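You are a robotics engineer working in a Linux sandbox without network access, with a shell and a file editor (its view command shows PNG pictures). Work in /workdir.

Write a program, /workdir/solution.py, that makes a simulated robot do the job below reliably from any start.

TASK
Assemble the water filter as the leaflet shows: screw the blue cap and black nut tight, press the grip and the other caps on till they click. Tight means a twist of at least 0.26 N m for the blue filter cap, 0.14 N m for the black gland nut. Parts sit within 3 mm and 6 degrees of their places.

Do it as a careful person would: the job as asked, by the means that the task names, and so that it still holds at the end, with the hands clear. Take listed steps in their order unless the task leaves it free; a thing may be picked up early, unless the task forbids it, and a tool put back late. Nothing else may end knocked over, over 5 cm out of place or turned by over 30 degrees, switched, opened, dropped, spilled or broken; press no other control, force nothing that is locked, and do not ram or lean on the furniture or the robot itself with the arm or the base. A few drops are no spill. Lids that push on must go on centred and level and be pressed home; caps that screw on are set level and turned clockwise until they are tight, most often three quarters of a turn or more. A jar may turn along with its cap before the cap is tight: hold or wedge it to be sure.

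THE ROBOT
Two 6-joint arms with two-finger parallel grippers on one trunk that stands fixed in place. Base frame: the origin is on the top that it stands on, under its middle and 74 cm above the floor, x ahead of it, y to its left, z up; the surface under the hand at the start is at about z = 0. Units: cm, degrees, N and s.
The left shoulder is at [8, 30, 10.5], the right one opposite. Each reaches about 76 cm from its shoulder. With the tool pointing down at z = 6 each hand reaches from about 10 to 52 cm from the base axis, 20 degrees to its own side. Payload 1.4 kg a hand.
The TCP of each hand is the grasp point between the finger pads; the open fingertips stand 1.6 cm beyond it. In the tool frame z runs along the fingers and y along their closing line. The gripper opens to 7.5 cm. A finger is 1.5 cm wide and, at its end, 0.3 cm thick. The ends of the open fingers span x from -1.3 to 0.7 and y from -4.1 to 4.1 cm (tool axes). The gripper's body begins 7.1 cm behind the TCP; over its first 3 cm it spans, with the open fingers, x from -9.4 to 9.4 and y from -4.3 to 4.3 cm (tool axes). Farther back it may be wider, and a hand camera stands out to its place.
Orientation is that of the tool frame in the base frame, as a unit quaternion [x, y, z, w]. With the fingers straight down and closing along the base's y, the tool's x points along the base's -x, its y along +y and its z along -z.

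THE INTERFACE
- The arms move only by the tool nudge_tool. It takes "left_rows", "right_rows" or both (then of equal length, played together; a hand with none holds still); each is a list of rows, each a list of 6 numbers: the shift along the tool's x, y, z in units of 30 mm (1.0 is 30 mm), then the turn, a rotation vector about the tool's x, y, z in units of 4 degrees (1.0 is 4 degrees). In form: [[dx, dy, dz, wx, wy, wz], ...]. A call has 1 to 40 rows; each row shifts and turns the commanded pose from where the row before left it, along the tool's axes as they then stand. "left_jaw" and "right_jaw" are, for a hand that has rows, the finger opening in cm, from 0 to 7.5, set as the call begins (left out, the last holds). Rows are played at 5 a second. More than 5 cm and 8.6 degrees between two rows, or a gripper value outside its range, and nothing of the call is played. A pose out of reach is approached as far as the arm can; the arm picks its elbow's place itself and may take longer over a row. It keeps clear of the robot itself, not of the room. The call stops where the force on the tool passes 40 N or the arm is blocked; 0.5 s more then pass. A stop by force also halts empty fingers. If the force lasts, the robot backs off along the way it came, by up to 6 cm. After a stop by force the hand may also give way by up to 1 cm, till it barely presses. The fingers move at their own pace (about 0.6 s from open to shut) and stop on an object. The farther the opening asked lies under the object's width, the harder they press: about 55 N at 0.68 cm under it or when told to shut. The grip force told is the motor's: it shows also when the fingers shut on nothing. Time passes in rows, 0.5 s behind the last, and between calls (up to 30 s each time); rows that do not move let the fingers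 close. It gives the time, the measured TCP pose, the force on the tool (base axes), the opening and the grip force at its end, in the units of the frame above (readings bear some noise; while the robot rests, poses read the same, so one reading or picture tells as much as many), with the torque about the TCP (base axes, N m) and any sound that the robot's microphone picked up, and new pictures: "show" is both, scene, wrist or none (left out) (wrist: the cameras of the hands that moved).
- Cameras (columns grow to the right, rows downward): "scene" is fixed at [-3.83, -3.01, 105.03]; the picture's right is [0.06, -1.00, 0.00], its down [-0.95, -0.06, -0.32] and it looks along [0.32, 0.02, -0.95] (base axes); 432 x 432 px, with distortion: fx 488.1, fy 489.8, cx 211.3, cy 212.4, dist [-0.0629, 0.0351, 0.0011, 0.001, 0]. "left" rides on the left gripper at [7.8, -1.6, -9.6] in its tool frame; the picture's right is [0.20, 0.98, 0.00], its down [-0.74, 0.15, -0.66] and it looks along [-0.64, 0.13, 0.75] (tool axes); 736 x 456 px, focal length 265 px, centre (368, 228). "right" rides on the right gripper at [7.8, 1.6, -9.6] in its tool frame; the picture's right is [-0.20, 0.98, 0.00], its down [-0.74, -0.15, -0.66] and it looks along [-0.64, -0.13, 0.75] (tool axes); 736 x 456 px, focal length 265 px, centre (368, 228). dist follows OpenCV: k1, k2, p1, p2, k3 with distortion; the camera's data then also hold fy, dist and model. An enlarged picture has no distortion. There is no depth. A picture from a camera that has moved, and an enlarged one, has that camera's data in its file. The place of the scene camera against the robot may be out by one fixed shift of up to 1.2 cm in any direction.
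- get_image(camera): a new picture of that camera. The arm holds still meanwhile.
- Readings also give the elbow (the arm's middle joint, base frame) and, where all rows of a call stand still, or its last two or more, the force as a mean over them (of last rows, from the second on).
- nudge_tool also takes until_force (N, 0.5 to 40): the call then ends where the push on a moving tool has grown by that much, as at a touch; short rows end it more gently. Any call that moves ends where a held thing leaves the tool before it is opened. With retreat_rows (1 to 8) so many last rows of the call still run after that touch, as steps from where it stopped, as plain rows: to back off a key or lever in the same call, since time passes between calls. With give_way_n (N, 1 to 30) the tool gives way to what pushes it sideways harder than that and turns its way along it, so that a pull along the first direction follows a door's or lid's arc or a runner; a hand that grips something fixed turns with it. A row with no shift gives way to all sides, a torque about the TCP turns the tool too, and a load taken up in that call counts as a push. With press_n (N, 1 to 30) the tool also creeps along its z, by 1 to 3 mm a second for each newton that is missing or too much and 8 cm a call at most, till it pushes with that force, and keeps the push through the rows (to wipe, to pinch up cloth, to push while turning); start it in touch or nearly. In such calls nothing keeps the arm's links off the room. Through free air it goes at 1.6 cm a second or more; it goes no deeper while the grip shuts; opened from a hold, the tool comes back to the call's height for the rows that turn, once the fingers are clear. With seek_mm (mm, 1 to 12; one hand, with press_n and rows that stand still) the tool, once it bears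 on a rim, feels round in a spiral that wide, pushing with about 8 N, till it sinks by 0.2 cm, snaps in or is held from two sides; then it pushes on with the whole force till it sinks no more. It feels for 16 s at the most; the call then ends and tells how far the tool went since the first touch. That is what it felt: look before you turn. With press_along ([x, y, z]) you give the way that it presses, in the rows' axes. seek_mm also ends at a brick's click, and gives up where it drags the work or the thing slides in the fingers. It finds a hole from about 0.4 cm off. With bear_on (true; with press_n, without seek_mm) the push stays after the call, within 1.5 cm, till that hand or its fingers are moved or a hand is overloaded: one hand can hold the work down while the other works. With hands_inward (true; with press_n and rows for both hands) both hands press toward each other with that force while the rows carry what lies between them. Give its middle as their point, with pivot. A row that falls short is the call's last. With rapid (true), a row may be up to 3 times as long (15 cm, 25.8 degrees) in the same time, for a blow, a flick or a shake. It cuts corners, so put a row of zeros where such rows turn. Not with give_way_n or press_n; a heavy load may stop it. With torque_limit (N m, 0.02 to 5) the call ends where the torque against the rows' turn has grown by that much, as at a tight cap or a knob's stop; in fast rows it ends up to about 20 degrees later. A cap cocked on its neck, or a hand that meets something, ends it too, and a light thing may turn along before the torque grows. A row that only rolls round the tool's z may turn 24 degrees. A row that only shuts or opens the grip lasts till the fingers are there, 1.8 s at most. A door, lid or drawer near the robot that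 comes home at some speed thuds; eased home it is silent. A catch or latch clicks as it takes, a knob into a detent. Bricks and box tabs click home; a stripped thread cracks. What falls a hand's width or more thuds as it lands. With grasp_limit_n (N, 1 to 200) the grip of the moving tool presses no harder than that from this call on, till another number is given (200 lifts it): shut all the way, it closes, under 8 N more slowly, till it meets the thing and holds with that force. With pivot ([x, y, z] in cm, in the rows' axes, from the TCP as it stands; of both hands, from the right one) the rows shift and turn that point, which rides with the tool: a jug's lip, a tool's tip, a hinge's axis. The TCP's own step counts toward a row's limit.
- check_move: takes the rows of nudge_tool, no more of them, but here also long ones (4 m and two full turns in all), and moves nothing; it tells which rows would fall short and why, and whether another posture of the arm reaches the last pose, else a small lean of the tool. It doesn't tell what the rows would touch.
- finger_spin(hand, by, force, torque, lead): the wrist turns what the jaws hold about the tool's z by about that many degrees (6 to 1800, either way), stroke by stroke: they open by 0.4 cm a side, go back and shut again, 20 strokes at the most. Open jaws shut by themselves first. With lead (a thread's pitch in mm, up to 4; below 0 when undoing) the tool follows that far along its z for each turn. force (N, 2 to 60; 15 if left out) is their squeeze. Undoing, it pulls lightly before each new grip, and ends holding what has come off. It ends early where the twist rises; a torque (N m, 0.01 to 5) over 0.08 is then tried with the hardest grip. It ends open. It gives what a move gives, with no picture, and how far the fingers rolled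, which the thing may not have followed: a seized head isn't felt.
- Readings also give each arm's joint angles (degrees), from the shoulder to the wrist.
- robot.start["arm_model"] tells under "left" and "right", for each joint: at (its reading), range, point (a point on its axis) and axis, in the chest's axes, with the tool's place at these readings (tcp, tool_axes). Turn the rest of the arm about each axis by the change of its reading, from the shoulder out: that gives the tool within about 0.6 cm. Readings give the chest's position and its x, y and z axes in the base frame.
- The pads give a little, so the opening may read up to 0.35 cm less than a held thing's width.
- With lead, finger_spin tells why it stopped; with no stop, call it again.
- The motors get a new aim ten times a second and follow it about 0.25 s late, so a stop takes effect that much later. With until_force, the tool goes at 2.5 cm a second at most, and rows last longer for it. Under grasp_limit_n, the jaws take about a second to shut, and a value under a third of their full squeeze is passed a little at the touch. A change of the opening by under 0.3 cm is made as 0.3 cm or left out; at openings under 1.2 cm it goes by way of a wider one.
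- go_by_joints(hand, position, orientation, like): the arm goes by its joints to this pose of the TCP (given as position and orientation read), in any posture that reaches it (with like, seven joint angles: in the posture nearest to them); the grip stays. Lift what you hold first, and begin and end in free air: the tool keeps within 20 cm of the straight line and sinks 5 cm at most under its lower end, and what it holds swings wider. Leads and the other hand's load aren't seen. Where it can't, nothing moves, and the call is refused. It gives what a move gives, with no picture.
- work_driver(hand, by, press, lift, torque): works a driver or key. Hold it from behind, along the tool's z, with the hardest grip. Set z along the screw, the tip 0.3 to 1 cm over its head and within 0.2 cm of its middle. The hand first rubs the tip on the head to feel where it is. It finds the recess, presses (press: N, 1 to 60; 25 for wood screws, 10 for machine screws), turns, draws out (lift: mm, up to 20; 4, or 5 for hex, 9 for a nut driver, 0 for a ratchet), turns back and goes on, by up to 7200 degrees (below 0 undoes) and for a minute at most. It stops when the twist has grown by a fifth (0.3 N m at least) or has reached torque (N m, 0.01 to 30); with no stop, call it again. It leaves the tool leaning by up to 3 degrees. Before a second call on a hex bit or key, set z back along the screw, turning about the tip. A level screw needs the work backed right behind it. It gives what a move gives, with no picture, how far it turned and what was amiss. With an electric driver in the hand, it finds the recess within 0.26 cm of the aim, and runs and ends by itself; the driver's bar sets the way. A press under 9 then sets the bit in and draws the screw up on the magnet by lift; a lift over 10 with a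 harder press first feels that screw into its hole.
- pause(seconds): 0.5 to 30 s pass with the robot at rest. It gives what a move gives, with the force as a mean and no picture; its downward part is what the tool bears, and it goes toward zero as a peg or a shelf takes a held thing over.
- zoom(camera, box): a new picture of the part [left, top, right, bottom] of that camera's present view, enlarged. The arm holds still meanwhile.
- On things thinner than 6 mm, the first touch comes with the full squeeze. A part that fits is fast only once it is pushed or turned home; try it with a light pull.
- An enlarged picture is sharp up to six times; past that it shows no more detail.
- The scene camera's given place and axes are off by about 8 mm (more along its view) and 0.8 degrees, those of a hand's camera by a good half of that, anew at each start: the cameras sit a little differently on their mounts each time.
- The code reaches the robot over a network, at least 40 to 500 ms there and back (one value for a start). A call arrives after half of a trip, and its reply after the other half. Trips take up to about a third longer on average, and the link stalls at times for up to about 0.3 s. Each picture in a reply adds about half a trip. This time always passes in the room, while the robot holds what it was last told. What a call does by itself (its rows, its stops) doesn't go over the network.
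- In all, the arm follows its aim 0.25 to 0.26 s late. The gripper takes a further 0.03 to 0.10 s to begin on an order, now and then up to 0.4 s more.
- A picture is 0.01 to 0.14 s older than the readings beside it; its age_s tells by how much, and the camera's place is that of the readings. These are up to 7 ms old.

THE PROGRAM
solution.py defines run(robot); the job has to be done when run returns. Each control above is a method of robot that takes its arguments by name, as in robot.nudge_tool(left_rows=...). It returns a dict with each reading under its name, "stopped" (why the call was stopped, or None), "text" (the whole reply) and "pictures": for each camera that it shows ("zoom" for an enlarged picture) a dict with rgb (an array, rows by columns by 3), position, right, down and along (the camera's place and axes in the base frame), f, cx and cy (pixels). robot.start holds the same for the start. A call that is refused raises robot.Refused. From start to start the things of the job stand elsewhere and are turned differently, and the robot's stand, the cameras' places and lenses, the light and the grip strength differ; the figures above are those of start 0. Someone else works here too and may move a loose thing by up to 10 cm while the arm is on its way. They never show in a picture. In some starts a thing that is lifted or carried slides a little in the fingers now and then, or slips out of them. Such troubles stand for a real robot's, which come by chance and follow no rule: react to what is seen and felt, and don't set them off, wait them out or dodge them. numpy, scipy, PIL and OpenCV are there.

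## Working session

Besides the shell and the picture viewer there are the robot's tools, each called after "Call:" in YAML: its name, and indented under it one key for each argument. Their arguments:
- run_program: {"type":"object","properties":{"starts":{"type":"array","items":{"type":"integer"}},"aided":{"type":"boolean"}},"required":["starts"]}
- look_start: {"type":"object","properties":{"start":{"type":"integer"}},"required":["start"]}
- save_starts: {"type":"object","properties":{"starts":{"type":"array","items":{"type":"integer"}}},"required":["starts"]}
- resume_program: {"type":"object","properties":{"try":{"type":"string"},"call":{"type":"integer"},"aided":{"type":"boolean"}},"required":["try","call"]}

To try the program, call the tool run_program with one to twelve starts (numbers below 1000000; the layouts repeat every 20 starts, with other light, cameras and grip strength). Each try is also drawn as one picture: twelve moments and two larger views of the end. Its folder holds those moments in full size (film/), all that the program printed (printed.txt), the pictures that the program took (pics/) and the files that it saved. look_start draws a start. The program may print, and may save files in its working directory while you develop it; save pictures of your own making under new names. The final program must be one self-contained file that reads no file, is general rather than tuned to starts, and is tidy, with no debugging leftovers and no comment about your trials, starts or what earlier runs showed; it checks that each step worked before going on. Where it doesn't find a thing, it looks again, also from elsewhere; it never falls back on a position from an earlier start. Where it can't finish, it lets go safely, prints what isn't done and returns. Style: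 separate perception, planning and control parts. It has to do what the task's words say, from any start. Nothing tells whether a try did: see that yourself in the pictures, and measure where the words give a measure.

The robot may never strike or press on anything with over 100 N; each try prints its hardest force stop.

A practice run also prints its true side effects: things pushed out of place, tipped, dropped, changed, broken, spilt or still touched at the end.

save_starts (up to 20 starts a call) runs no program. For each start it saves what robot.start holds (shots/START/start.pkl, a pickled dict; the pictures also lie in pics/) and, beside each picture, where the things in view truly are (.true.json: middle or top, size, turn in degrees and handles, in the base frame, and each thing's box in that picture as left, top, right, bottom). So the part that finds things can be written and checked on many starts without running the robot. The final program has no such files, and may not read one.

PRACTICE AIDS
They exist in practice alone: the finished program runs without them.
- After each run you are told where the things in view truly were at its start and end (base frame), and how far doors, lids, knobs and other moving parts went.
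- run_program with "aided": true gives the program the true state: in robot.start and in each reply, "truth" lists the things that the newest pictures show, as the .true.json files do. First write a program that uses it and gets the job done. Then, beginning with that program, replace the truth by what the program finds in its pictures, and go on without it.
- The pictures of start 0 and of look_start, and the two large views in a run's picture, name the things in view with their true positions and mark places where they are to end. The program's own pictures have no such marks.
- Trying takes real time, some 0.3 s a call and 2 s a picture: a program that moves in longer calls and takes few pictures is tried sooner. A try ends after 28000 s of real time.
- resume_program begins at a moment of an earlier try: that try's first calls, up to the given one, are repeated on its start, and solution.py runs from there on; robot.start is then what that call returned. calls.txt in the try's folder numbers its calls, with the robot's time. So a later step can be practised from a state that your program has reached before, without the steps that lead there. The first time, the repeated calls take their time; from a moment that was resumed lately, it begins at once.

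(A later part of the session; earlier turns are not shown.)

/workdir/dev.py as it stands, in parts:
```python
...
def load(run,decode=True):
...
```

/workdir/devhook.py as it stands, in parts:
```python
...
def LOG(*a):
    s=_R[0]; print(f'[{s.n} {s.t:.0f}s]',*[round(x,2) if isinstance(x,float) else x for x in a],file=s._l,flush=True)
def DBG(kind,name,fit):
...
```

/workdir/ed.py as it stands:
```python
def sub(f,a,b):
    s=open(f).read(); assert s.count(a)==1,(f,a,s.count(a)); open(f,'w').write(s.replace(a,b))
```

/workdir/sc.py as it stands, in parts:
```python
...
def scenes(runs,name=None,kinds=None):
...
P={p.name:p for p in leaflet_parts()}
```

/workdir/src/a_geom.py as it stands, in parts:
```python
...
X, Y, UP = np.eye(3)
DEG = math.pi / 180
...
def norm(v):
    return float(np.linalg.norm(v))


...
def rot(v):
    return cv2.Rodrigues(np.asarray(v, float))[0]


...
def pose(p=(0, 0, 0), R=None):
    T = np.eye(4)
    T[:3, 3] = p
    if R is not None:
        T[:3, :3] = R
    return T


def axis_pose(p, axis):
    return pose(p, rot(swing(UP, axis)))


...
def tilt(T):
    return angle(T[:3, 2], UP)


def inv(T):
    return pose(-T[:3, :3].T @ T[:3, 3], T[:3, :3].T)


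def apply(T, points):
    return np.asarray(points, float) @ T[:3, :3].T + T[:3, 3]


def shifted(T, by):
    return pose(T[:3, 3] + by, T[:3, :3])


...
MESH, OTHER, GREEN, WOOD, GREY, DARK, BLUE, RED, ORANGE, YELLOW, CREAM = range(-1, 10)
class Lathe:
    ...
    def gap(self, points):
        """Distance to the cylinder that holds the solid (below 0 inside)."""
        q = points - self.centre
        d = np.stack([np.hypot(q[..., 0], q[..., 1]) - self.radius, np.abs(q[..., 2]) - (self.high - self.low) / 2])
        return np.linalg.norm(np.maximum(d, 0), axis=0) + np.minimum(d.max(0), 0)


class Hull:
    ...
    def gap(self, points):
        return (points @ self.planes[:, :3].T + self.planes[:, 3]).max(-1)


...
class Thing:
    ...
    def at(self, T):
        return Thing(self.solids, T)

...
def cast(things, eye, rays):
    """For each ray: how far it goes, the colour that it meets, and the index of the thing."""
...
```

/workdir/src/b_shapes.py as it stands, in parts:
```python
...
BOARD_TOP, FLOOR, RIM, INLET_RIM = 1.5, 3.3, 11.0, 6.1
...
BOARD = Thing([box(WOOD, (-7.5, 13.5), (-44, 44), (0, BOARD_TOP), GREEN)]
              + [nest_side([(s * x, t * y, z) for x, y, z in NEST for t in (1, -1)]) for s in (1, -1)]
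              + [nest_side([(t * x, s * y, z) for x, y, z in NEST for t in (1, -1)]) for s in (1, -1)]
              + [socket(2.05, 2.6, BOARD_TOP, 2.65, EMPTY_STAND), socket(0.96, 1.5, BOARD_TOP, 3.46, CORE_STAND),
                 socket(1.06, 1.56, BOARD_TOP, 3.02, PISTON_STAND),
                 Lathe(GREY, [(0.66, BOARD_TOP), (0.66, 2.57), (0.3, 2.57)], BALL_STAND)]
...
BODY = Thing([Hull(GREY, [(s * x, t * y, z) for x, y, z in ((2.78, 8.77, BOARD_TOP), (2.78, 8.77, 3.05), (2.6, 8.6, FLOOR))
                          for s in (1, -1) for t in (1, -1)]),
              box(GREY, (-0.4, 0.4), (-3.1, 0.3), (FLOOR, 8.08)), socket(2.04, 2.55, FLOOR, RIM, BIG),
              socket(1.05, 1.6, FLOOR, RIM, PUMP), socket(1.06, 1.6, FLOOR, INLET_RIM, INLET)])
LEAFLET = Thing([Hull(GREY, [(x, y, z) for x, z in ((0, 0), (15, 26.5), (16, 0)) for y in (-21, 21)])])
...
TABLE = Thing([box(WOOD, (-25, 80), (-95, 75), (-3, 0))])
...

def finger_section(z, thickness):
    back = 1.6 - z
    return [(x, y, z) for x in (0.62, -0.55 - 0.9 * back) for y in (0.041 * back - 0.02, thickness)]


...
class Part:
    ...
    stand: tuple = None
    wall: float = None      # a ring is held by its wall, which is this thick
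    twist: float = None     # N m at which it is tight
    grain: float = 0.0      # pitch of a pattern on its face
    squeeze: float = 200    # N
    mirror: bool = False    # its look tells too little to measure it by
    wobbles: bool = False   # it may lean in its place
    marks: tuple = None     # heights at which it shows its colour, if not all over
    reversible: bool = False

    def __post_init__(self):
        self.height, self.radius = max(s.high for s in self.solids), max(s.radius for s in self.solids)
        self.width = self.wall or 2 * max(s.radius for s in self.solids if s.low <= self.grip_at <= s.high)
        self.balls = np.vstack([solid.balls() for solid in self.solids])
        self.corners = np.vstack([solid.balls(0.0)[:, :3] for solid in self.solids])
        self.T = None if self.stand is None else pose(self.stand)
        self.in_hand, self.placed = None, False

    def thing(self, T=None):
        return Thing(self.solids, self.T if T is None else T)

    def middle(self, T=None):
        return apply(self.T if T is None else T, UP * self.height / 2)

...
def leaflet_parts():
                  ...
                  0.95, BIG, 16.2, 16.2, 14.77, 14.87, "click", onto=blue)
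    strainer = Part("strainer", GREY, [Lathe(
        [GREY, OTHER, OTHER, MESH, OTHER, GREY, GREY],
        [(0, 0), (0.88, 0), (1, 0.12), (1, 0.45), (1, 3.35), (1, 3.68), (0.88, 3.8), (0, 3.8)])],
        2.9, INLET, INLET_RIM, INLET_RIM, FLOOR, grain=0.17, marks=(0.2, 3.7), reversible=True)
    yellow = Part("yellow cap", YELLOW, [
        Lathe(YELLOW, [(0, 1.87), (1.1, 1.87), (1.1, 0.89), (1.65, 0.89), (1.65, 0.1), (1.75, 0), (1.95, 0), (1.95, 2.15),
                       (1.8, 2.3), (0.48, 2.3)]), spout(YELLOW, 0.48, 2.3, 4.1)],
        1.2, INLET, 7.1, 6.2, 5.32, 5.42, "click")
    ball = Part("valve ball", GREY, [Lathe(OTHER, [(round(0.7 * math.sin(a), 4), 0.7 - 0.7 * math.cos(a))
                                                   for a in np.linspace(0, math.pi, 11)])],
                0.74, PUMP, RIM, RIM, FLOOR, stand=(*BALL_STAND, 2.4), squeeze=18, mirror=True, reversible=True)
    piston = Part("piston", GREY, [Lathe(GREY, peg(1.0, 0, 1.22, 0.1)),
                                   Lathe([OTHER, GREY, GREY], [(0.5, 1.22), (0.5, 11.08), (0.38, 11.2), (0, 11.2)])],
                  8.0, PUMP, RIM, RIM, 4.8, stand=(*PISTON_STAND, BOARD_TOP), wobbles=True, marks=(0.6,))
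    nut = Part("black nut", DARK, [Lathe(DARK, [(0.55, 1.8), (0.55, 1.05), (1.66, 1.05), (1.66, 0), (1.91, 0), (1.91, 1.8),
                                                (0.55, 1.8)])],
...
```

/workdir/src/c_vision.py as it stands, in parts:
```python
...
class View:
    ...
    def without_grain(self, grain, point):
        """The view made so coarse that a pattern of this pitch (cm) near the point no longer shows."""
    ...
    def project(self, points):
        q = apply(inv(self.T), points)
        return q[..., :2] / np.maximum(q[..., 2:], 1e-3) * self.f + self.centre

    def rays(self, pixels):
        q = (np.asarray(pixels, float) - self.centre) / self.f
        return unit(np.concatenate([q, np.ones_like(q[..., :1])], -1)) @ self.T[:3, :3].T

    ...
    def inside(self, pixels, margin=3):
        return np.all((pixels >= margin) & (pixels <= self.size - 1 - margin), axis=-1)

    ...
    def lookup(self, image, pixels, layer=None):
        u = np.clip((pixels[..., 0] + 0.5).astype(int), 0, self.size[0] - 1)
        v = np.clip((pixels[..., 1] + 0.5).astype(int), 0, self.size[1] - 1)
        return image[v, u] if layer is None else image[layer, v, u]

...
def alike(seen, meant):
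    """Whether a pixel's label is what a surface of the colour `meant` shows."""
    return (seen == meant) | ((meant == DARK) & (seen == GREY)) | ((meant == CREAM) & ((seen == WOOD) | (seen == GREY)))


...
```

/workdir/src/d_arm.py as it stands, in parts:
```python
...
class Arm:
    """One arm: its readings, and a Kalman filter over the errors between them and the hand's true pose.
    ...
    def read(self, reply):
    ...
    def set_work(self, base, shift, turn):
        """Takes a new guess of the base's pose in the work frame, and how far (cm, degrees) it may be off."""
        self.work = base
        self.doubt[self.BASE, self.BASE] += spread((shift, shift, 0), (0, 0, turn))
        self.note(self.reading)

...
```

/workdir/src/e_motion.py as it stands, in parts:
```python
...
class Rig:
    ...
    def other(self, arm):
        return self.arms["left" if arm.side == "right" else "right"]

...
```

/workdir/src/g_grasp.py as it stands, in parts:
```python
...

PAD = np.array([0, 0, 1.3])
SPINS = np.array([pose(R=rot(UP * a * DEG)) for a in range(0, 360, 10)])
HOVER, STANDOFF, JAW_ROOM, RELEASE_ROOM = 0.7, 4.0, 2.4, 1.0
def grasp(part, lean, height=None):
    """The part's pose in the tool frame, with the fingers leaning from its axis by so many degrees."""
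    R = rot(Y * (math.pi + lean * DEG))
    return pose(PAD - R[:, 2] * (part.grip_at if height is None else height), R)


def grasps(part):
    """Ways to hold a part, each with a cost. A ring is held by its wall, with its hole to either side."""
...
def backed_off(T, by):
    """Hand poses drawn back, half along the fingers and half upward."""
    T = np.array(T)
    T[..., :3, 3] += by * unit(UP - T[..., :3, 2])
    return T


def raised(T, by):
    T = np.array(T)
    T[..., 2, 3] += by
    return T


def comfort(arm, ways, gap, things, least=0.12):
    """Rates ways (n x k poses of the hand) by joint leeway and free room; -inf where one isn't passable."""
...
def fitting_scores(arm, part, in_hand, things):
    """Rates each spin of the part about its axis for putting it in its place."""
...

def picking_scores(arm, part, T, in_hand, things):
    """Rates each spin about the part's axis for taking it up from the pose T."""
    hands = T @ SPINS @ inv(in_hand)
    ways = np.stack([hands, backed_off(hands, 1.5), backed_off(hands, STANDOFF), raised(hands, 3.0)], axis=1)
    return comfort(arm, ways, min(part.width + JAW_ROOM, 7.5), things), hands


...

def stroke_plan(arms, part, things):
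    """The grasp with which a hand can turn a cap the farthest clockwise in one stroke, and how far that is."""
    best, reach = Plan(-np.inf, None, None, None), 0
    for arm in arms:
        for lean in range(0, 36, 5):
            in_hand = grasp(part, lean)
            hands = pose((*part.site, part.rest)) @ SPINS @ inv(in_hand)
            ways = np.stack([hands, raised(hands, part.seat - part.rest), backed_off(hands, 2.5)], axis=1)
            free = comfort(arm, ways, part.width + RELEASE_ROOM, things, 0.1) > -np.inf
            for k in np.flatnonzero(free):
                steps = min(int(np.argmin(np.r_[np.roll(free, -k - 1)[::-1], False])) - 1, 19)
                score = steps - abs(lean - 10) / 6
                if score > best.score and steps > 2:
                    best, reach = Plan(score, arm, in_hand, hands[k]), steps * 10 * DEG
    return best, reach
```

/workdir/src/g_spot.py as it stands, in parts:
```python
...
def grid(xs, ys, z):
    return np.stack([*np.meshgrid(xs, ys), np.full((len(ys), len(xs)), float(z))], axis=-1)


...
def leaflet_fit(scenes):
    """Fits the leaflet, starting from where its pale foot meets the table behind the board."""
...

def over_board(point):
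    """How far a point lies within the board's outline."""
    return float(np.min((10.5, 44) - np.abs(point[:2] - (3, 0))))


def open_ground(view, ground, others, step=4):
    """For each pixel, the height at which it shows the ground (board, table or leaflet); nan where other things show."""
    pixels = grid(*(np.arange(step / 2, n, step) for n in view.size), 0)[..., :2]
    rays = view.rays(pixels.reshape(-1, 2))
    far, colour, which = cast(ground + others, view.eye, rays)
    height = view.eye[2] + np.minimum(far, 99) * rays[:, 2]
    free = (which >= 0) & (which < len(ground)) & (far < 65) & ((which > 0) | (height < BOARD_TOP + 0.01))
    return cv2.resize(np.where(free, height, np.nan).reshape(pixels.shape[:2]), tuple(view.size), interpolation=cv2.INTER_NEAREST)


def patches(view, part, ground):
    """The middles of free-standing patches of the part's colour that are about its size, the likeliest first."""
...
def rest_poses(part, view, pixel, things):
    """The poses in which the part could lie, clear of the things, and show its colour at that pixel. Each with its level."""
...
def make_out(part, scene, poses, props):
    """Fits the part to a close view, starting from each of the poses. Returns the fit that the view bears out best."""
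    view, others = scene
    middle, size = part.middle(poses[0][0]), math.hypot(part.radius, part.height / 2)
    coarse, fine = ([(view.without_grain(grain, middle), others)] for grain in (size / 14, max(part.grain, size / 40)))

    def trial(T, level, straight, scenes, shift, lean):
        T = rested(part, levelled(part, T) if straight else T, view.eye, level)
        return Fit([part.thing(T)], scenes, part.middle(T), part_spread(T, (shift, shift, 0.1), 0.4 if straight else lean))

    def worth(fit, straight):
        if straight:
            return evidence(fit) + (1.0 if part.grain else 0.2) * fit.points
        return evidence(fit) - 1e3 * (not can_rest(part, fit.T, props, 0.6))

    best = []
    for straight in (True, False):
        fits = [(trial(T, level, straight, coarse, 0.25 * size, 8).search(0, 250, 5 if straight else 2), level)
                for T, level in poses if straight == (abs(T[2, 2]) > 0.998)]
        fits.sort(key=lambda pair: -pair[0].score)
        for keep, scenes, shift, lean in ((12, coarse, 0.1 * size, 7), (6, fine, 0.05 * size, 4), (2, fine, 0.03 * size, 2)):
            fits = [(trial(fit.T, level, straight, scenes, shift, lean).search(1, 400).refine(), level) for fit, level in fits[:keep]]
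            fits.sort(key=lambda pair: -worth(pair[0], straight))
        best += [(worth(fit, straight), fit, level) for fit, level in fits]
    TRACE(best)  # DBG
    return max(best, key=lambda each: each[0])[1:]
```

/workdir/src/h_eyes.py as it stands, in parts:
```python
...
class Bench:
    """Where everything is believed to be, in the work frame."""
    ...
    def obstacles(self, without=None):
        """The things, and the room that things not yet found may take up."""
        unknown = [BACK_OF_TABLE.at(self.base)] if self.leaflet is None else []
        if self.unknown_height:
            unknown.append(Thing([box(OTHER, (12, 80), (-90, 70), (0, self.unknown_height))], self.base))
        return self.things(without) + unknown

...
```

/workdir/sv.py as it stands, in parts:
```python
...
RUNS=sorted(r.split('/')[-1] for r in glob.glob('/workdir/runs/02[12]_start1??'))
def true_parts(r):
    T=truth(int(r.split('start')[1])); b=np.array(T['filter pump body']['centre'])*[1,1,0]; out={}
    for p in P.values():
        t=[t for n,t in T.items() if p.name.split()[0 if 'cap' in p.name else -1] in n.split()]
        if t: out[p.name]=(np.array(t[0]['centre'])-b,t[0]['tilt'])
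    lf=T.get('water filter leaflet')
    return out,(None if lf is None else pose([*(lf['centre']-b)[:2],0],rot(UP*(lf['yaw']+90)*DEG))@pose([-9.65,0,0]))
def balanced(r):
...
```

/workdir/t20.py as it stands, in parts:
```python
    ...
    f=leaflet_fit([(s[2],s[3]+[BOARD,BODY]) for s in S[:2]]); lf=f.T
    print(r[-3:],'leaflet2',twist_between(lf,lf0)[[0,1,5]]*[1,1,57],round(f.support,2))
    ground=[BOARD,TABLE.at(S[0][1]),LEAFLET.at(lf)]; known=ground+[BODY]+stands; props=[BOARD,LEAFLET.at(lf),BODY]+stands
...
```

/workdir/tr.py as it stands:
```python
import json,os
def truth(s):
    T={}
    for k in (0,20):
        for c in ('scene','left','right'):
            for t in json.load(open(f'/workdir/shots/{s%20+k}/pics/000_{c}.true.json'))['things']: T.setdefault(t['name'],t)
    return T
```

```bash
cd /workdir; export OMP_NUM_THREADS=1 OPENBLAS_NUM_THREADS=1; sed -i "s/twist_between(lf,lf0)\[\[0,1,5\]\]\*\[1,1,57\]/None if lf0 is None else twist_between(lf,lf0)[[0,1,5]]*[1,1,57]/" t20.py
(timeout 500 python t20.py 0 > /tmp/c.txt 2>&1 &) ; timeout 500 python t20.py 1 > /tmp/d.txt 2>&1; sleep 25; cat /tmp/c.txt /tmp/d.txt | grep -E "leaflet2|Err"; cat /tmp/c.txt /tmp/d.txt | grep -c FALSE;  cat /tmp/c.txt /tmp/d.txt | grep FALSE | awk '{print $NF, $0}' | sort -rn | head -14
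```

```text
100 leaflet2 [-0.3  -0.28 -0.13] 0.92
103 leaflet2 [-0.5   0.66  0.11] 0.89
106 leaflet2 [-0.41  0.08 -0.23] 0.76
110 leaflet2 [-0.35  0.21  0.43] 0.83
115 leaflet2 [-0.64  0.4  -0.58] 0.75
117 leaflet2 None 0.72
102 leaflet2 None 0.44
104 leaflet2 [-0.5   0.1  -0.31] 0.84
107 leaflet2 [-0.27 -0.34  0.15] 0.78
111 leaflet2 [-0.21  0.37 -0.85] 0.82
116 leaflet2 [-0.23 -0.26 -0.19] 0.81
113
2.62 107 FALSE strainer in orange cap tilt 34 sup 0.84 sc 1.7 19 ev/pt 2.62
2.05 110 FALSE black nut in cartridge tilt 90 sup 0.78 sc 1.43 179 ev/pt 2.05
1.95 104 FALSE black nut in red grip tilt 90 sup 0.69 sc 1.4 102 ev/pt 1.95
1.89 106 FALSE black nut in cartridge tilt 90 sup 0.79 sc 1.48 173 ev/pt 1.89
1.74 100 FALSE black nut in cartridge tilt 90 sup 0.73 sc 1.38 185 ev/pt 1.74
1.62 116 FALSE black nut in cartridge tilt 90 sup 0.68 sc 1.28 200 ev/pt 1.62
1.32 111 FALSE black nut in cartridge tilt 90 sup 0.72 sc 1.01 188 ev/pt 1.32
1.29 104 FALSE black nut in cartridge tilt 90 sup 0.66 sc 1.08 186 ev/pt 1.29
1.21 107 FALSE cartridge in blue cap tilt 180 sup 0.65 sc 1.11 156 ev/pt 1.21
1.13 115 FALSE black nut in cartridge tilt 90 sup 0.6 sc 1.04 188 ev/pt 1.13
1.13 104 FALSE strainer in red grip tilt 0 sup 0.63 sc 1.01 30 ev/pt 1.13
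0.81 104 FALSE strainer in red grip tilt 0 sup 0.63 sc 0.8 19 ev/pt 0.81
0.75 117 FALSE cartridge in orange cap tilt 178 sup 0.59 sc 0.78 109 ev/pt 0.75
0.75 116 FALSE cartridge in blue cap tilt 11 sup 0.56 sc 0.9 182 ev/pt 0.75
```

```bash
cd /workdir; export OMP_NUM_THREADS=1 OPENBLAS_NUM_THREADS=1; cat > t21.py <<'E'
from sv import *
import sys,builtins
builtins.TRACE=lambda f:0
stands=[p.thing() for p in P.values() if p.stand]
k=int(sys.argv[1])
def faces(part,fit):
    view,others=fit.scenes[0]
    c=view.project(apply(fit.T,part.corners)); lo,hi=c.min(0),c.max(0); m=(hi-lo)*.2
    px=grid(*np.linspace(lo-m,hi+m,40).T,0)[...,:2].reshape(-1,2); px=px[view.inside(px)]
    far,col,which=cast([part.thing(fit.T)]+others,view.eye,view.rays(px))
    own=which==0; lab=view.lookup(view.labels,px); b=view.lookup(view.rgb,px).max(1)
    return 'alike %.2f out %.2f b25 %3d b50 %3d b75 %3d ground %3d'%(alike(lab,col)[own&(col>OTHER)].mean(),alike(lab,part.colour)[~own].mean(),*np.percentile(b[own],(25,50,75)),np.percentile(b[~own],75))
for r in RUNS[k::2]:
    TP,lf0=true_parts(r); A=balanced(r); S=[s for s in A if s[0]=='survey']
    lf=leaflet_fit([(s[2],s[3]+[BOARD,BODY]) for s in S[:4]]).T
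    ground=[BOARD,TABLE.at(S[0][1]),LEAFLET.at(lf)]; known=ground+[BODY]+stands; props=[BOARD,LEAFLET.at(lf),BODY]+stands
    for tag,base,v,o,side,balls in A:
        if tag=='survey' or tag not in TP: continue
        c,tl=TP[tag]; w=v.without_grain(.25,c); G=open_ground(w,ground,[BODY]+stands+o)
        for n in ('black nut','strainer','cartridge'):
            p=P[n]
            for q in patches(w,p,G)[:2]:
                poses=rest_poses(p,w,q,known)
                if not poses: continue
                fit,level=make_out(p,(v,known+o),poses,props)
                true=n in TP and norm(p.middle(fit.T)-TP[n][0])<1.5
                if fit.support>.5 or true: print(n[-3:],'TRUE ' if true else 'FALSE',r[-3:],'in',tag[:6],'tilt',round(tilt(fit.T)/DEG),'sup',round(fit.support,2),'sc',round(fit.score,2),fit.points,faces(p,fit))
E
(timeout 550 python t21.py 0 > /tmp/c.txt 2>&1 &) ; timeout 550 python t21.py 1 > /tmp/d.txt 2>&1; sleep 25; cat /tmp/c.txt /tmp/d.txt | sort | awk '!($1=="dge" && $2=="TRUE" && n++>4)'
```

```text
  ret = ret.dtype.type(ret / rcount)
  return 'alike %.2f out %.2f b25 %3d b50 %3d b75 %3d ground %3d'%(alike(lab,col)[own&(col>OTHER)].mean(),alike(lab,part.colour)[~own].mean(),*np.percentile(b[own],(25,50,75)),np.percentile(b[~own],75))
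numpy/_core/_methods.py:144: RuntimeWarning: invalid value encountered in scalar divide
/workdir/t21.py:12: RuntimeWarning: Mean of empty slice.
dge FALSE 100 in orange tilt 180 sup 0.57 sc 0.78 38 alike 0.74 out 0.00 b25 153 b50 157 b75 157 ground 225
dge FALSE 102 in orange tilt 157 sup 0.57 sc 0.71 95 alike 0.73 out 0.01 b25 112 b50 131 b75 181 ground 235
dge FALSE 103 in cartri tilt 40 sup 0.53 sc 0.42 72 alike 0.67 out 0.14 b25 106 b50 200 b75 212 ground 210
dge FALSE 104 in cartri tilt 28 sup 0.5 sc 0.43 161 alike 0.51 out 0.12 b25 101 b50 112 b75 151 ground 236
dge FALSE 107 in blue c tilt 180 sup 0.65 sc 1.11 156 alike 0.98 out 0.36 b25 236 b50 241 b75 245 ground 240
dge FALSE 110 in blue c tilt 179 sup 0.57 sc 0.78 147 alike 0.97 out 0.43 b25 159 b50 232 b75 249 ground 243
dge FALSE 110 in cartri tilt 1 sup 0.67 sc 0.73 168 alike 0.99 out 0.04 b25 190 b50 209 b75 221 ground 176
dge FALSE 116 in blue c tilt 11 sup 0.56 sc 0.9 182 alike 0.89 out 0.27 b25 203 b50 207 b75 209 ground 206
dge FALSE 117 in orange tilt 178 sup 0.59 sc 0.78 109 alike 0.94 out 0.09 b25 140 b50 231 b75 234 ground 200
dge TRUE  100 in cartri tilt 0 sup 0.94 sc 1.2 182 alike 0.96 out 0.00 b25 102 b50 163 b75 220 ground 218
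dge TRUE  102 in cartri tilt 0 sup 0.95 sc 1.16 208 alike 0.96 out 0.03 b25  94 b50 140 b75 214 ground 201
dge TRUE  103 in cartri tilt 44 sup 0.8 sc 1.26 202 alike 0.98 out 0.05 b25 161 b50 198 b75 213 ground 170
dge TRUE  103 in cartri tilt 44 sup 0.81 sc 1.31 192 alike 0.98 out 0.05 b25 161 b50 198 b75 213 ground 169
dge TRUE  103 in cartri tilt 51 sup 0.94 sc 1.24 193 alike 0.97 out 0.01 b25  96 b50 146 b75 200 ground 173
ner FALSE 100 in orange tilt 41 sup 0.53 sc 0.74 49 alike 0.88 out 0.26 b25 217 b50 227 b75 229 ground 207
ner FALSE 102 in cartri tilt 0 sup 0.52 sc 0.55 74 alike 0.01 out 0.07 b25 121 b50 146 b75 173 ground 177
ner FALSE 104 in red gr tilt 0 sup 0.63 sc 0.8 19 alike nan out 0.09 b25 212 b50 213 b75 217 ground 236
ner FALSE 104 in red gr tilt 0 sup 0.63 sc 1.01 30 alike nan out 0.35 b25 219 b50 220 b75 222 ground 242
ner FALSE 104 in yellow tilt 0 sup 0.55 sc 0.64 22 alike nan out 0.01 b25  57 b50  60 b75  62 ground 249
ner FALSE 106 in cartri tilt 0 sup 0.53 sc 0.66 74 alike 0.84 out 0.20 b25 121 b50 147 b75 171 ground 179
ner FALSE 107 in black  tilt 0 sup 0.5 sc 0.59 67 alike 0.99 out 0.45 b25 162 b50 186 b75 199 ground 183
ner FALSE 107 in black  tilt 0 sup 0.61 sc 0.7 66 alike 0.93 out 0.49 b25  61 b50  76 b75  92 ground 114
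ner FALSE 107 in strain tilt 0 sup 0.82 sc 1.53 22 alike 0.95 out 0.14 b25  37 b50  38 b75  40 ground  59
ner FALSE 115 in cartri tilt 0 sup 0.51 sc 0.65 69 alike 0.84 out 0.16 b25 218 b50 240 b75 254 ground 199
ner FALSE 116 in black  tilt 0 sup 0.54 sc 0.41 70 alike 0.99 out 0.38 b25  63 b50  80 b75  91 ground 194
ner FALSE 116 in cartri tilt 41 sup 0.58 sc 0.61 71 alike 0.64 out 0.10 b25 101 b50 160 b75 229 ground 229
ner FALSE 116 in yellow tilt 42 sup 0.8 sc 0.58 11 alike 0.94 out 0.06 b25 210 b50 254 b75 255 ground 253
ner FALSE 116 in yellow tilt 8 sup 0.53 sc 0.36 39 alike 1.00 out 0.66 b25 226 b50 236 b75 237 ground 238
ner TRUE  100 in strain tilt 0 sup 0.83 sc 0.91 70 alike 0.94 out 0.00 b25  83 b50  96 b75 117 ground 165
ner TRUE  102 in strain tilt 0 sup 0.88 sc 0.95 78 alike 0.97 out 0.00 b25 146 b50 172 b75 245 ground 254
ner TRUE  103 in strain tilt 0 sup 0.56 sc 0.92 67 alike 0.98 out 0.00 b25 115 b50 194 b75 226 ground 162
ner TRUE  104 in strain tilt 0 sup 0.63 sc 0.81 72 alike 0.99 out 0.01 b25  62 b50  93 b75 138 ground  94
ner TRUE  104 in strain tilt 0 sup 0.71 sc 0.86 70 alike 0.94 out 0.01 b25  49 b50 103 b75 147 ground 135
ner TRUE  106 in strain tilt 0 sup 0.78 sc 0.97 75 alike 0.99 out 0.12 b25 115 b50 161 b75 254 ground 237
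ner TRUE  106 in strain tilt 0 sup 0.8 sc 0.92 74 alike 0.98 out 0.01 b25 118 b50 159 b75 254 ground 254
ner TRUE  107 in strain tilt 0 sup 0.86 sc 1.09 70 alike 0.99 out 0.02 b25  56 b50 134 b75 138 ground  97
ner TRUE  110 in strain tilt 0 sup 0.69 sc 0.98 68 alike 0.92 out 0.02 b25 124 b50 162 b75 184 ground 152
ner TRUE  110 in strain tilt 0 sup 0.8 sc 1.35 65 alike 0.99 out 0.01 b25 150 b50 210 b75 220 ground 109
ner TRUE  111 in strain tilt 0 sup 0.68 sc 0.93 70 alike 0.97 out 0.01 b25 157 b50 176 b75 183 ground 217
ner TRUE  115 in strain tilt 0 sup 0.83 sc 0.84 76 alike 1.00 out 0.02 b25  89 b50 147 b75 255 ground 247
ner TRUE  116 in strain tilt 0 sup 0.82 sc 1.0 67 alike 0.97 out 0.01 b25  71 b50 109 b75 114 ground 131
ner TRUE  117 in strain tilt 0 sup 0.73 sc 1.02 67 alike 0.97 out 0.01 b25 189 b50 221 b75 243 ground 231
ner TRUE  117 in strain tilt 0 sup 0.79 sc 1.0 72 alike 0.99 out 0.00 b25 159 b50 192 b75 210 ground 249
nut FALSE 100 in cartri tilt 90 sup 0.73 sc 1.38 185 alike 0.76 out 0.15 b25 166 b50 179 b75 195 ground 191
nut FALSE 103 in cartri tilt 60 sup 0.73 sc 0.71 104 alike 0.90 out 0.39 b25  15 b50  39 b75  45 ground  96
nut FALSE 104 in cartri tilt 90 sup 0.66 sc 1.08 186 alike 0.51 out 0.08 b25 164 b50 185 b75 206 ground 148
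nut FALSE 104 in cartri tilt 90 sup 0.73 sc 0.68 115 alike 0.61 out 0.38 b25 197 b50 208 b75 212 ground 208
nut FALSE 104 in cartri tilt 91 sup 0.66 sc 0.5 82 alike 0.01 out 0.48 b25 125 b50 128 b75 134 ground 182
nut FALSE 104 in red gr tilt 90 sup 0.69 sc 1.4 102 alike 0.92 out 0.25 b25 219 b50 221 b75 223 ground 243
nut FALSE 106 in cartri tilt 90 sup 0.79 sc 1.48 173 alike 0.76 out 0.21 b25 154 b50 173 b75 189 ground 195
nut FALSE 106 in strain tilt 84 sup 0.5 sc 0.43 139 alike 0.36 out 0.04 b25 112 b50 154 b75 254 ground 252
nut FALSE 106 in strain tilt 90 sup 0.52 sc 0.73 164 alike 0.43 out 0.20 b25 136 b50 253 b75 255 ground 253
nut FALSE 107 in cartri tilt 90 sup 0.57 sc 0.85 139 alike 0.29 out 0.27 b25 180 b50 224 b75 225 ground 219
nut FALSE 110 in cartri tilt 66 sup 0.51 sc 0.28 65 alike 0.81 out 0.56 b25  84 b50  91 b75 110 ground 152
nut FALSE 110 in cartri tilt 90 sup 0.78 sc 1.43 179 alike 0.92 out 0.11 b25 139 b50 158 b75 175 ground 139
nut FALSE 111 in cartri tilt 90 sup 0.72 sc 1.01 188 alike 0.78 out 0.17 b25 171 b50 194 b75 208 ground 204
nut FALSE 111 in red gr tilt 140 sup 0.6 sc 0.52 141 alike 1.00 out 0.70 b25 192 b50 208 b75 219 ground 237
nut FALSE 115 in cartri tilt 90 sup 0.6 sc 1.04 188 alike 0.75 out 0.07 b25 215 b50 242 b75 255 ground 187
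nut FALSE 116 in cartri tilt 90 sup 0.68 sc 1.28 200 alike 0.77 out 0.29 b25 227 b50 236 b75 242 ground 200
nut TRUE  100 in black  tilt 0 sup 0.8 sc 1.02 196 alike 0.83 out 0.03 b25  53 b50  55 b75  56 ground 124
nut TRUE  102 in black  tilt 0 sup 0.79 sc 1.14 196 alike 0.81 out 0.00 b25 107 b50 110 b75 114 ground 255
nut TRUE  103 in black  tilt 0 sup 0.77 sc 1.03 196 alike 0.86 out 0.04 b25  47 b50  63 b75  85 ground 164
nut TRUE  106 in black  tilt 30 sup 0.76 sc 0.99 185 alike 0.90 out 0.01 b25  59 b50  81 b75  83 ground 227
nut TRUE  106 in black  tilt 30 sup 0.76 sc 1.04 198 alike 0.88 out 0.01 b25  65 b50  81 b75  83 ground 213
nut TRUE  107 in black  tilt 0 sup 0.8 sc 1.14 196 alike 0.91 out 0.04 b25 126 b50 157 b75 187 ground 183
nut TRUE  107 in black  tilt 0 sup 0.88 sc 1.33 187 alike 0.99 out 0.05 b25  50 b50  78 b75 112 ground 135
nut TRUE  110 in black  tilt 0 sup 0.75 sc 1.0 198 alike 0.74 out 0.00 b25  52 b50  87 b75  90 ground 233
nut TRUE  110 in black  tilt 0 sup 0.8 sc 1.0 200 alike 0.79 out 0.01 b25  90 b50  97 b75 100 ground 239
nut TRUE  111 in black  tilt 0 sup 0.76 sc 1.03 176 alike 0.73 out 0.04 b25  50 b50  91 b75  92 ground 173
nut TRUE  111 in black  tilt 0 sup 0.85 sc 1.02 198 alike 0.76 out 0.02 b25  62 b50  93 b75  95 ground 215
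nut TRUE  116 in black  tilt 30 sup 0.78 sc 1.05 198 alike 0.89 out 0.01 b25  82 b50  99 b75 100 ground 255
nut TRUE  116 in black  tilt 30 sup 0.82 sc 1.05 196 alike 0.88 out 0.01 b25  69 b50  89 b75  91 ground 254
nut TRUE  117 in black  tilt 0 sup 0.7 sc 1.02 196 alike 0.89 out 0.17 b25  40 b50  51 b75  71 ground 103
nut TRUE  117 in black  tilt 0 sup 0.76 sc 1.0 196 alike 0.87 out 0.03 b25 118 b50 130 b75 136 ground 177
```

```bash
cd /workdir; export OMP_NUM_THREADS=1 OPENBLAS_NUM_THREADS=1; python - <<'E'
from ed import sub
import os
s=open('src/g_spot.py').read()
s=s.replace('''    TRACE(best)  # DBG
    return max(best, key=lambda each: each[0])[1:]
''','''    TRACE(best)  # DBG
    return max(best, key=lambda each: each[0])[1]


def convincing(part, fit, least):
    """Whether a fit scores at least so much, and the part's colour fills its outline and ends there."""
    view, others = fit.scenes[0]
    corners = view.project(apply(fit.T, part.corners))
    margin = 0.2 * np.ptp(corners, axis=0)
    pixels = grid(*np.linspace(corners.min(0) - margin, corners.max(0) + margin, 40).T, 0)[..., :2].reshape(-1, 2)
    pixels = pixels[view.inside(pixels)]
    _, colour, which = cast([part.thing(fit.T)] + others, view.eye, view.rays(pixels))
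    face, around = (which == 0) & (colour > OTHER), (which > 0) & ((colour == GREEN) | (colour == WOOD))
    if fit.score < least or fit.support < 0.52 or fit.points < 45 or face.sum() < 20 or around.sum() < 20:
        return False
    labels, light = view.lookup(view.labels, pixels), view.lookup(view.rgb, pixels).max(1)
    dark = np.percentile(light[face], 25) < 0.78 * np.percentile(light[around], 75)
    LOG("   looks", alike(labels, colour)[face].mean(), alike(labels, part.colour)[around].mean(), dark)  # DBG
    return (alike(labels, colour)[face].mean() > 0.62 and alike(labels, part.colour)[around].mean() < 0.25
            and (dark or part.colour != DARK))
''')
open('src/g_spot.py','w').write(s)

# ---- planning of regrasps
s=open('src/g_grasp.py').read()
i=s.index('def picking_scores'); j=s.index('def stroke_plan')
s=s[:i]+'''def handling_scores(arm, part, poses, in_hand, things):
    """Rates each of many poses for taking the part up from it, or setting it down in it, with this grasp."""
    hands = poses @ inv(in_hand)
    ways = np.stack([hands, backed_off(hands, 1.5), backed_off(hands, STANDOFF), raised(hands, 3.0)], axis=1)
    return comfort(arm, ways, min(part.width + JAW_ROOM, 7.5), things)


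@dataclass
class Plan:
    """A way to get hold of a part: the arm, the part's pose in its tool frame, and the hand's pose."""

    score: float = -np.inf
    arm: Arm = None
    in_hand: np.ndarray = None
    hand: np.ndarray = None

    def __bool__(self):
        return bool(self.score > -np.inf)

    def __lt__(self, other):
        return self.score < other.score


def picking_plan(arm, part, T, in_hand, things):
    scores = handling_scores(arm, part, T @ SPINS, in_hand, things)
    return Plan(scores.max(), arm, in_hand, T @ SPINS[scores.argmax()] @ inv(in_hand))


def direct_plan(arms, part, T, things):
    """The best grasp with which one hand can both take the part from the pose T and put it in its place."""
    best = Plan()
    for arm, (in_hand, cost) in itertools.product(arms, grasps(part)):
        plan = picking_plan(arm, part, T, in_hand, things)
        if plan:
            plan.score += fitting_scores(arm, part, in_hand, things).max() - cost
            best = max(best, plan)
    return best


def free_spots(arm, part, things, count=12):
    """Places on the board or the table with room for the part, between the arm and the pump body."""
    room = math.hypot(part.radius, part.height / 2) + 1.2
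    disc = np.array([(r * math.cos(a), r * math.sin(a), 0.5) for r in (0, room / 2, room) for a in np.arange(12) * 30 * DEG])
    spots = np.array([(x, y, z) for x, z in ((-13.5, 0), (-2.5, BOARD_TOP), (3, BOARD_TOP), (8.5, BOARD_TOP))
                      for y in range(-38, 39, 4) if not z or over_board(np.array([x, y])) > room - 1])
    spots = spots[np.min([thing.gap(spots[:, None] + disc) for thing in things], axis=(0, 2)) > 0.45]
    handy = 0.6 * apply(arm.work, arm.chain.points[0]) * (0.2, 1, 0)
    return spots[np.argsort(np.linalg.norm(spots - handy, axis=1) - 3 * spots[:, 2])[:count]]


def laid(part, spots, lean):
    """Poses in which the part touches the top at each spot, leaning by so many degrees toward each bearing."""
    T = pose(R=rot(Y * lean * DEG))
    T = shifted(T, -part.middle(T) * (1, 1, 0) - UP * apply(T, part.corners)[:, 2].min())
    return np.concatenate([pose(spot) @ SPINS @ T for spot in spots])


def setting_plan(arms, arm, part, in_hand, things):
    """Where to set a held part down so that the next grasp is a better one: upright if it can be, else on its side.

    Returns a rating, the pose in which to let go and the pose into which the part then settles."""
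    spots, held = free_spots(arm, part, things), math.degrees(math.atan2(-in_hand[0, 2], -in_hand[2, 2]))
    sign, steady = math.copysign(1, held), math.degrees(math.atan2(part.width, part.height)) - 18
    for rest in ((0, 90 * sign) if abs(held) > 40 else (0,)) if len(spots) else ():
        settled = laid(part, spots, rest)
        leans = [rest + sign * off for off in range(0, 31, 10) if off <= max(steady, 0) and -50 < held - rest - sign * off < 70]
        if not leans:
            continue
        poses = np.array([laid(part, spots, lean) for lean in leans])
        scores = np.array([handling_scores(arm, part, each, in_hand, things) - abs(lean - rest) / 12
                           for lean, each in zip(leans, poses)])
        if rest:
            scores += np.max([handling_scores(arm, part, settled @ SPINS[18 * (lean * sign < 0)], grasp(part, lean), things)
                              - abs(lean) / 8 for lean in (-50, -45, 45, 55, 60, 65)], axis=0)
        for _ in range(4):
            level, k = np.unravel_index(scores.argmax(), scores.shape)
            if scores[level, k] > -np.inf and (rest or direct_plan(arms, part, settled[k], things)):
                return scores[level, k], poses[level, k], settled[k]
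            scores.reshape(len(leans), len(spots), -1)[:, k // len(SPINS)] = -np.inf
    return -np.inf, None, None


def turning_plan(arms, part, things):
    """The best grasp for taking up a part that has to be set down once more before it can be put in."""
    best = Plan()
    for arm, sign in itertools.product(arms, (1, -1)):
        plans = (picking_plan(arm, part, part.T, grasp(part, sign * lean), things) for lean in range(0, 181, 5))
        for rank, plan in enumerate(itertools.islice(filter(None, plans), 0, 5, 2)):
            plan.score += setting_plan(arms, arm, part, plan.in_hand, things)[0]
            best = max(best, plan)
    return best


def pushing_plan(arms, part, things):
    """The best way to press on top of a part in its place with the fingertips."""
    best = Plan()
    for arm, lean in itertools.product(arms, range(10, 46, 5)):
        in_hand = shifted(grasp(part, lean, part.shoulder), TIP - PAD)
        hands = part.T @ SPINS @ inv(in_hand)
        scores = comfort(arm, np.stack([raised(hands, z) for z in (-0.5, 1, 3)], axis=1), part.straddle, things, 0.05)
        best = max(best, Plan(scores.max() - lean / 20, arm, in_hand, hands[scores.argmax()]))
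    return best


'''+s[j:]
s=s.replace("PAD = np.array([0, 0, 1.3])","PAD, TIP = np.array([0, 0, 1.3]), np.array([0.5, 0, 1.6])")
s=s.replace("Plan(-np.inf, None, None, None), 0","Plan(), 0")
open('src/g_grasp.py','w').write(s)
s=open('src/g_spot.py').read()
i=s.index('def over_board'); j=s.index('def open_ground')
ob=s[i:j]; open('src/g_spot.py','w').write(s[:i]+s[j:])
sub('src/b_shapes.py','def finger_section',ob+'def finger_section')
sub('src/b_shapes.py',"""    reversible: bool = False
""","""    reversible: bool = False
    shoulder: float = None  # height of the face that can be pushed on, if not its top
    straddle: float = 0.0   # finger opening for that push
""")
sub('src/b_shapes.py',"""        self.in_hand, self.placed = None, False
""","""        self.shoulder = self.shoulder or self.height
        self.in_hand, self.placed, self.fast = None, False, False
        self.last_seen = None
""")
sub('src/b_shapes.py','5.32, 5.42, "click")','5.32, 5.42, "click", shoulder=2.3, straddle=1.9)')
E
cat > t22.py <<'E'
from sv import *
import sys
from src.g_grasp import *
import pickle
st=pickle.load(open('shots/0/start.pkl','rb'))
for s in [int(a) for a in sys.argv[1:]]:
    T={}
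    for k in (0,20): T={**truth(s+k),**T}
    b=T['filter pump body']['centre']; W=pose([-b[0],-b[1],0]); B=Bench(); B.base=W;B.board_found=True;B.unknown_height=0
    arms=[Arm(st,x) for x in('left','right')]
    for a in arms: a.set_work(W,0,0)
    lf=T.get('water filter leaflet'); B.leaflet=W@pose([*lf['centre'][:2],0],rot(UP*(lf['yaw']+90)*DEG))@pose([-9.65,0,0]) if lf else pose([19,0,0])
    for p in B.parts:
        t=[t for n,t in T.items() if p.name.split()[0 if 'cap' in p.name else -1] in n.split()]
        if p.T is None and t:
            t=t[0];c=apply(W,t['centre']); tl=t['tilt']*DEG; ax=np.array([np.sign(c[0])*math.sin(tl),0,math.cos(tl)]); p.T=axis_pose(c-ax*p.height/2,ax)
    for p in B.parts:
        if p.T is None: print(s,p.name,'unknown'); p.T=pose((*p.site,p.seat)); p.placed=True; continue
        out=[];t0=time.time()
        for step in range(5):
            things=B.obstacles(p); plan=direct_plan(arms,p,p.T,things); L=lambda pl:round(math.degrees(math.atan2(-pl.in_hand[0,2],-pl.in_hand[2,2])))
            if plan: out.append(f'direct {plan.arm.side} {L(plan)} {plan.score:.1f}'); break
            plan=turning_plan(arms,p,things)
            if not plan: out.append('NONE'); break
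            sc,down,rest=setting_plan(arms,plan.arm,p,plan.in_hand,things)
            out.append(f'turn {plan.arm.side} {L(plan)} {plan.score:.1f} down {tilt(down)/DEG:.0f} at {p.middle(rest)[:2].round()} rest {tilt(rest)/DEG:.0f}'); p.T=rest
        if len(out)>1 or not plan or L(plan)>40: print(s,p.name,out,f'{time.time()-t0:.1f}s',flush=True)
        p.T=pose((*p.site,p.seat)); p.placed=True
E
(timeout 550 python t22.py 0 2 4 6 8 10 12 14 16 18 > /tmp/c.txt 2>&1 &) ; timeout 550 python t22.py 1 3 5 7 9 11 13 15 17 19 > /tmp/d.txt 2>&1; sleep 15; cat /tmp/c.txt /tmp/d.txt
```

```text
0 red grip ['direct left 45 3.7'] 0.2s
6 orange cap ['turn right 100 0.5 down 90 at [ -2. -26.] rest 90', 'direct right 55 3.0'] 5.6s
8 strainer unknown
10 orange cap ['turn right -145 -2.3 down 110 at [ -2. -26.] rest 90', 'direct right 60 2.8'] 9.1s
18 black nut ['direct left 45 3.4'] 0.2s
3 cartridge ['turn right 85 3.4 down 90 at [  3. -34.] rest 90', 'direct right 55 3.0'] 1.9s
3 red grip ['turn left 0 4.2 down 0 at [ 3. 18.] rest 0', 'direct left 25 4.6'] 7.6s
5 black nut ['direct left 45 3.2'] 0.4s
7 yellow cap ['turn left 145 0.1 down 100 at [-2. 22.] rest 90', 'direct left 55 3.1'] 6.1s
11 yellow cap ['turn left -90 3.4 down 90 at [-2. 22.] rest 90', 'direct left 50 2.9'] 9.6s
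15 blue cap ['turn right -100 3.0 down 90 at [ -2. -34.] rest 90', 'direct right 55 4.0'] 11.5s
17 cartridge ['direct right 65 2.1'] 0.1s
```

```bash
cd /workdir; grep -hE "turn|tighten|stroke" runs/022_start65/dbg.txt | tail -22 | cut -c1-110; echo; grep -hE "turn|tighten|stroke" runs/022_start21/dbg.txt | tail -22 | cut -c1-110;  echo; grep -hE "turn|tighten|stroke" runs/022_start25/dbg.txt | tail -16 | cut -c1-110; for r in runs/01[5-9]* runs/02*; do [ -f $r/dbg.txt ] && grep -hE "PLAN|seated" $r/dbg.txt | grep -B1 seated | awk '/PLAN/{n=$4" "$5} /seated/{$1="";$2="";print n,$0}'; done | sed 's/array//g' | sort | cut -c1-100
```

```text
[66 102s] stroke 149.2 446.61 0.0 5.77 [ 0.1  -5.72 10.47]
[71 116s]    turn 149.12 0.08 [ 0.6 -1.   6.2] False
[72 117s] stroke 148.97 595.57 0.0 5.73 [ 0.04 -5.6  10.43]
[78 132s]    turn 149.1 0.06 [3.4 1.  7.7] False
[79 133s] stroke 148.93 744.5 0.0 5.77 [ 0.06 -5.74 10.33]
[84 147s]    turn 149.21 0.09 [2.4 0.  4.5] False
[85 148s] stroke 149.18 893.69 0.0 5.77 [ 0.07 -5.69 10.28]
[91 164s]    turn 149.14 0.08 [ 0.6 -2.1  5.9] False
[92 165s] stroke 149.04 1042.72 0.0 5.69 [ 0.09 -5.68 10.09]
[97 176s]    turn 23.41 -0.03 [1.1 1.  0.8] True
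[98 176s]    tighten 25.91 24.38 0.22 [-2.7 -0.6  2.3] None
[99 177s]    tighten 28.41 26.37 0.26 [-0.9  0.2  4.4] None
[100 178s]    tighten 30.91 28.6 0.31 [2.9 2.6 7.4] None
[101 179s]    tighten 33.41 30.72 0.37 [-1.1  0.4  5.8] None
[102 180s]    tighten 35.91 33.0 0.4 [-1.  -0.3  4.8] None
[103 180s]    tighten 38.41 35.41 0.41 [-2.6 -1.3  3.4] None
[104 181s] stroke 35.14 1077.86 0.41 5.77 [-0.04 -5.64 10.01]
[109 187s]    turn 1.39 -0.23 [2.8 0.9 1.9] True
[110 188s]    tighten 3.89 2.29 0.15 [3.2 0.5 4.7] None
[111 189s]    tighten 6.39 3.36 0.35 [ 2.4 -0.8  4.4] None
[112 190s]    tighten 8.89 3.94 0.67 [-1.1 -2.7  0.3] None
[113 190s] stroke 3.11 1080.97 0.67 5.73 [-0.13 -5.73  9.97]

[95 128s] strokes left 5.0 190.0
[103 150s]    turn 189.01 0.09 [1.3 0.1 4.2] False
[104 150s] stroke 189.01 189.01 0.0 3.78 [ 0.16  1.79 10.54]
[111 171s]    turn 189.17 0.07 [ 1.6 -1.9  4.8] False
[112 172s] stroke 188.96 377.97 0.0 3.78 [ 0.19  1.93 10.7 ]
[118 192s]    turn 188.82 0.02 [ 1.8 -2.9  3.9] False
[119 193s] stroke 188.5 566.47 0.0 3.76 [ 0.22  1.89 10.44]
[124 211s]    turn 189.17 0.07 [0.4 1.5 0.2] False
[125 212s] stroke 188.95 755.42 0.0 3.78 [ 0.17  1.88 10.15]
[130 230s]    turn 188.81 0.09 [ 3.7 -4.1  2.8] False
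[131 231s] stroke 188.48 943.89 0.0 3.78 [ 0.2   1.87 10.02]
[136 247s]    turn 128.09 -0.18 [-2.   4.1  0.6] True
[137 248s]    tighten 130.59 128.91 0.1 [-2.5  3.8  0.3] None
[138 249s]    tighten 133.09 130.85 0.2 [-2.9  4.6  0.4] None
[139 250s]    tighten 135.59 133.37 0.29 [ 3.5 -3.4  7.6] None
[140 250s]    tighten 138.09 135.56 0.28 [-2.9  3.3 -0.4] None
[141 251s]    tighten 140.59 137.26 0.51 [-2.7  3.8  2.2] None
[142 252s] stroke 136.86 1080.75 0.51 3.74 [-0.02  1.8  10.06]

[120 157s] stroke 189.42 189.42 0.0 3.79 [ 0.04  1.97 10.49]
[126 174s]    turn 189.24 0.05 [4.  0.4 7. ] False
[127 175s] stroke 189.24 378.66 0.0 3.76 [ 0.05  1.76 10.4 ]
[133 193s]    turn 189.64 0.07 [2.8 1.3 5.6] False
[134 194s] stroke 189.64 568.3 0.0 3.74 [-0.01  1.78 10.41]
[139 210s]    turn 189.24 0.05 [ 2.3 -1.1  7.2] False
[140 211s] stroke 189.4 757.7 0.0 3.79 [ 0.01  1.73 10.22]
[146 229s]    turn 189.23 0.06 [2.  1.2 3.7] False
[147 230s] stroke 189.07 946.76 0.0 3.77 [-0.1   1.92 10.  ]
[152 245s]    turn 126.09 -0.15 [-2.5 -0.9  0.4] True
[153 246s]    tighten 128.59 127.04 0.22 [ 0.8 -0.4  4.9] None
[154 246s]    tighten 131.09 128.66 0.26 [-0.5 -1.1  3.9] None
[155 247s]    tighten 133.59 131.33 0.33 [4.2 0.7 7. ] None
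[156 248s]    tighten 136.09 133.92 0.32 [-0.5 -0.5  4.7] None
[157 249s]    tighten 138.59 134.75 0.64 [3.7 1.4 5.4] None
[158 250s] stroke 134.27 1081.03 0.64 3.77 [0.04 1.74 9.97]
black nut   seated (([ 0.01, 1.81, 10.61]), ([-0.01, -0.01, 0. ]))
black nut   seated (([ 0.02, 1.84, 10.59]), ([-0.04, 0.16, 0. ]))
black nut   seated (([ 0.03, 1.86, 10.59]), ([-0.09, 0.14, 0. ]))
black nut   seated (([ 0.06, 1.86, 10.61]), ([-0.22, 0.2 , 0. ]))
black nut   seated (([-0.03, 1.81, 10.63]), ([-0.41, 0.76, 0. ]))
blue cap   seated (([ 0.05, -5.6 , 10.67]), ([-0.48, -0.12, 0. ]))
blue cap   seated (([-0. , -5.59, 10.7 ]), ([ 0.54, 0.14, -0. ]))
blue cap   seated (([-0.01, -5.61, 10.71]), ([ 0.41, 0.24, -0. ]))
blue cap   seated (([-0.04, -5.61, 10.77]), ([-0.13, 0.36, 0. ]))
carbon core   seated (([ 0.1 , -5.56, 3.9 ]), ([ 0.2 , 0.12, -0. ]))
carbon core   seated (([ 0.13, -5.63, 3.9 ]), ([-0.09, -0.02, 0. ]))
cartridge right   seated (([ 0.04, -5.67, 3.29]), ([-0.5 , 0.22, 0. ]))
cartridge right   seated (([-0. , -5.72, 3.29]), ([-0.43, 0.32, 0. ]))
gasket right   seated (([ 0.02, -5.6 , 11.02]), ([ 0.51, 0.7 , -0. ]))
gasket right   seated (([ 0.07, -5.64, 11.03]), ([ 0.42, 0.44, -0. ]))
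orange cap   seated (([ 0. , -5.59, 15.38]), ([ 0.28, 0.06, -0. ]))
orange cap   seated (([-0.02, -5.6 , 14.67]), ([ 0.37, -0.47, 0. ]))
piston left   seated (([-0. , 1.76, 4.8 ]), ([ 0.27, 0.2 , -0. ]))
piston left   seated (([0.02, 1.8 , 4.79]), ([-0.18, 2.74, 0. ]))
piston left   seated (([0.03, 1.79, 4.8 ]), ([-0.74, 0.58, 0. ]))
piston right   seated (([-0.04, 1.84, 4.82]), ([-0.13, -0.28, 0. ]))
piston right   seated (([0.02, 1.85, 4.82]), ([-0.37, 0.09, 0. ]))
piston right   seated (([0.04, 1.83, 4.82]), ([ 0.17, 0.39, -0. ]))
red grip   seated (([ 0.01, 1.76, 14.84]), ([ 0.17, -0.3 , 0. ]))
red grip   seated (([ 0.13, 1.73, 14.95]), ([ 0.85, 0.33, -0. ]))
strainer left   seated (([-0.08, 7.05, 3.29]), ([ 0.2 , -0.25, 0. ]))
strainer left   seated (([0.22, 7.58, 3.09]), ([-0.02, 0.01, 0. ]))
strainer right   seated (([-0.1 , 7.03, 3.29]), ([-0.69, 0.25, 0. ]))
valve ball   seated (([0. , 1.8, 3.3]), ([0., 0., 0.]))
valve ball   seated (([0. , 1.8, 3.3]), ([0., 0., 0.]))
valve ball   seated (([0. , 1.8, 3.3]), ([0., 0., 0.]))
valve ball   seated (([0. , 1.8, 3.3]), ([0., 0., 0.]))
valve ball   seated (([0. , 1.8, 3.3]), ([0., 0., 0.]))
valve ball   seated (([0. , 1.8, 3.3]), ([0., 0., 0.]))
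valve ball   seated None
yellow cap   seated (([-0.02, 6.99, 5.32]), ([ 0.08, -0.15, 0. ]))
yellow cap   seated (([-0.02, 6.99, 5.33]), ([ 0.43, -0.26, 0. ]))
yellow cap   seated (([0.01, 6.98, 5.3 ]), ([-0.23, -0.13, 0. ]))
```

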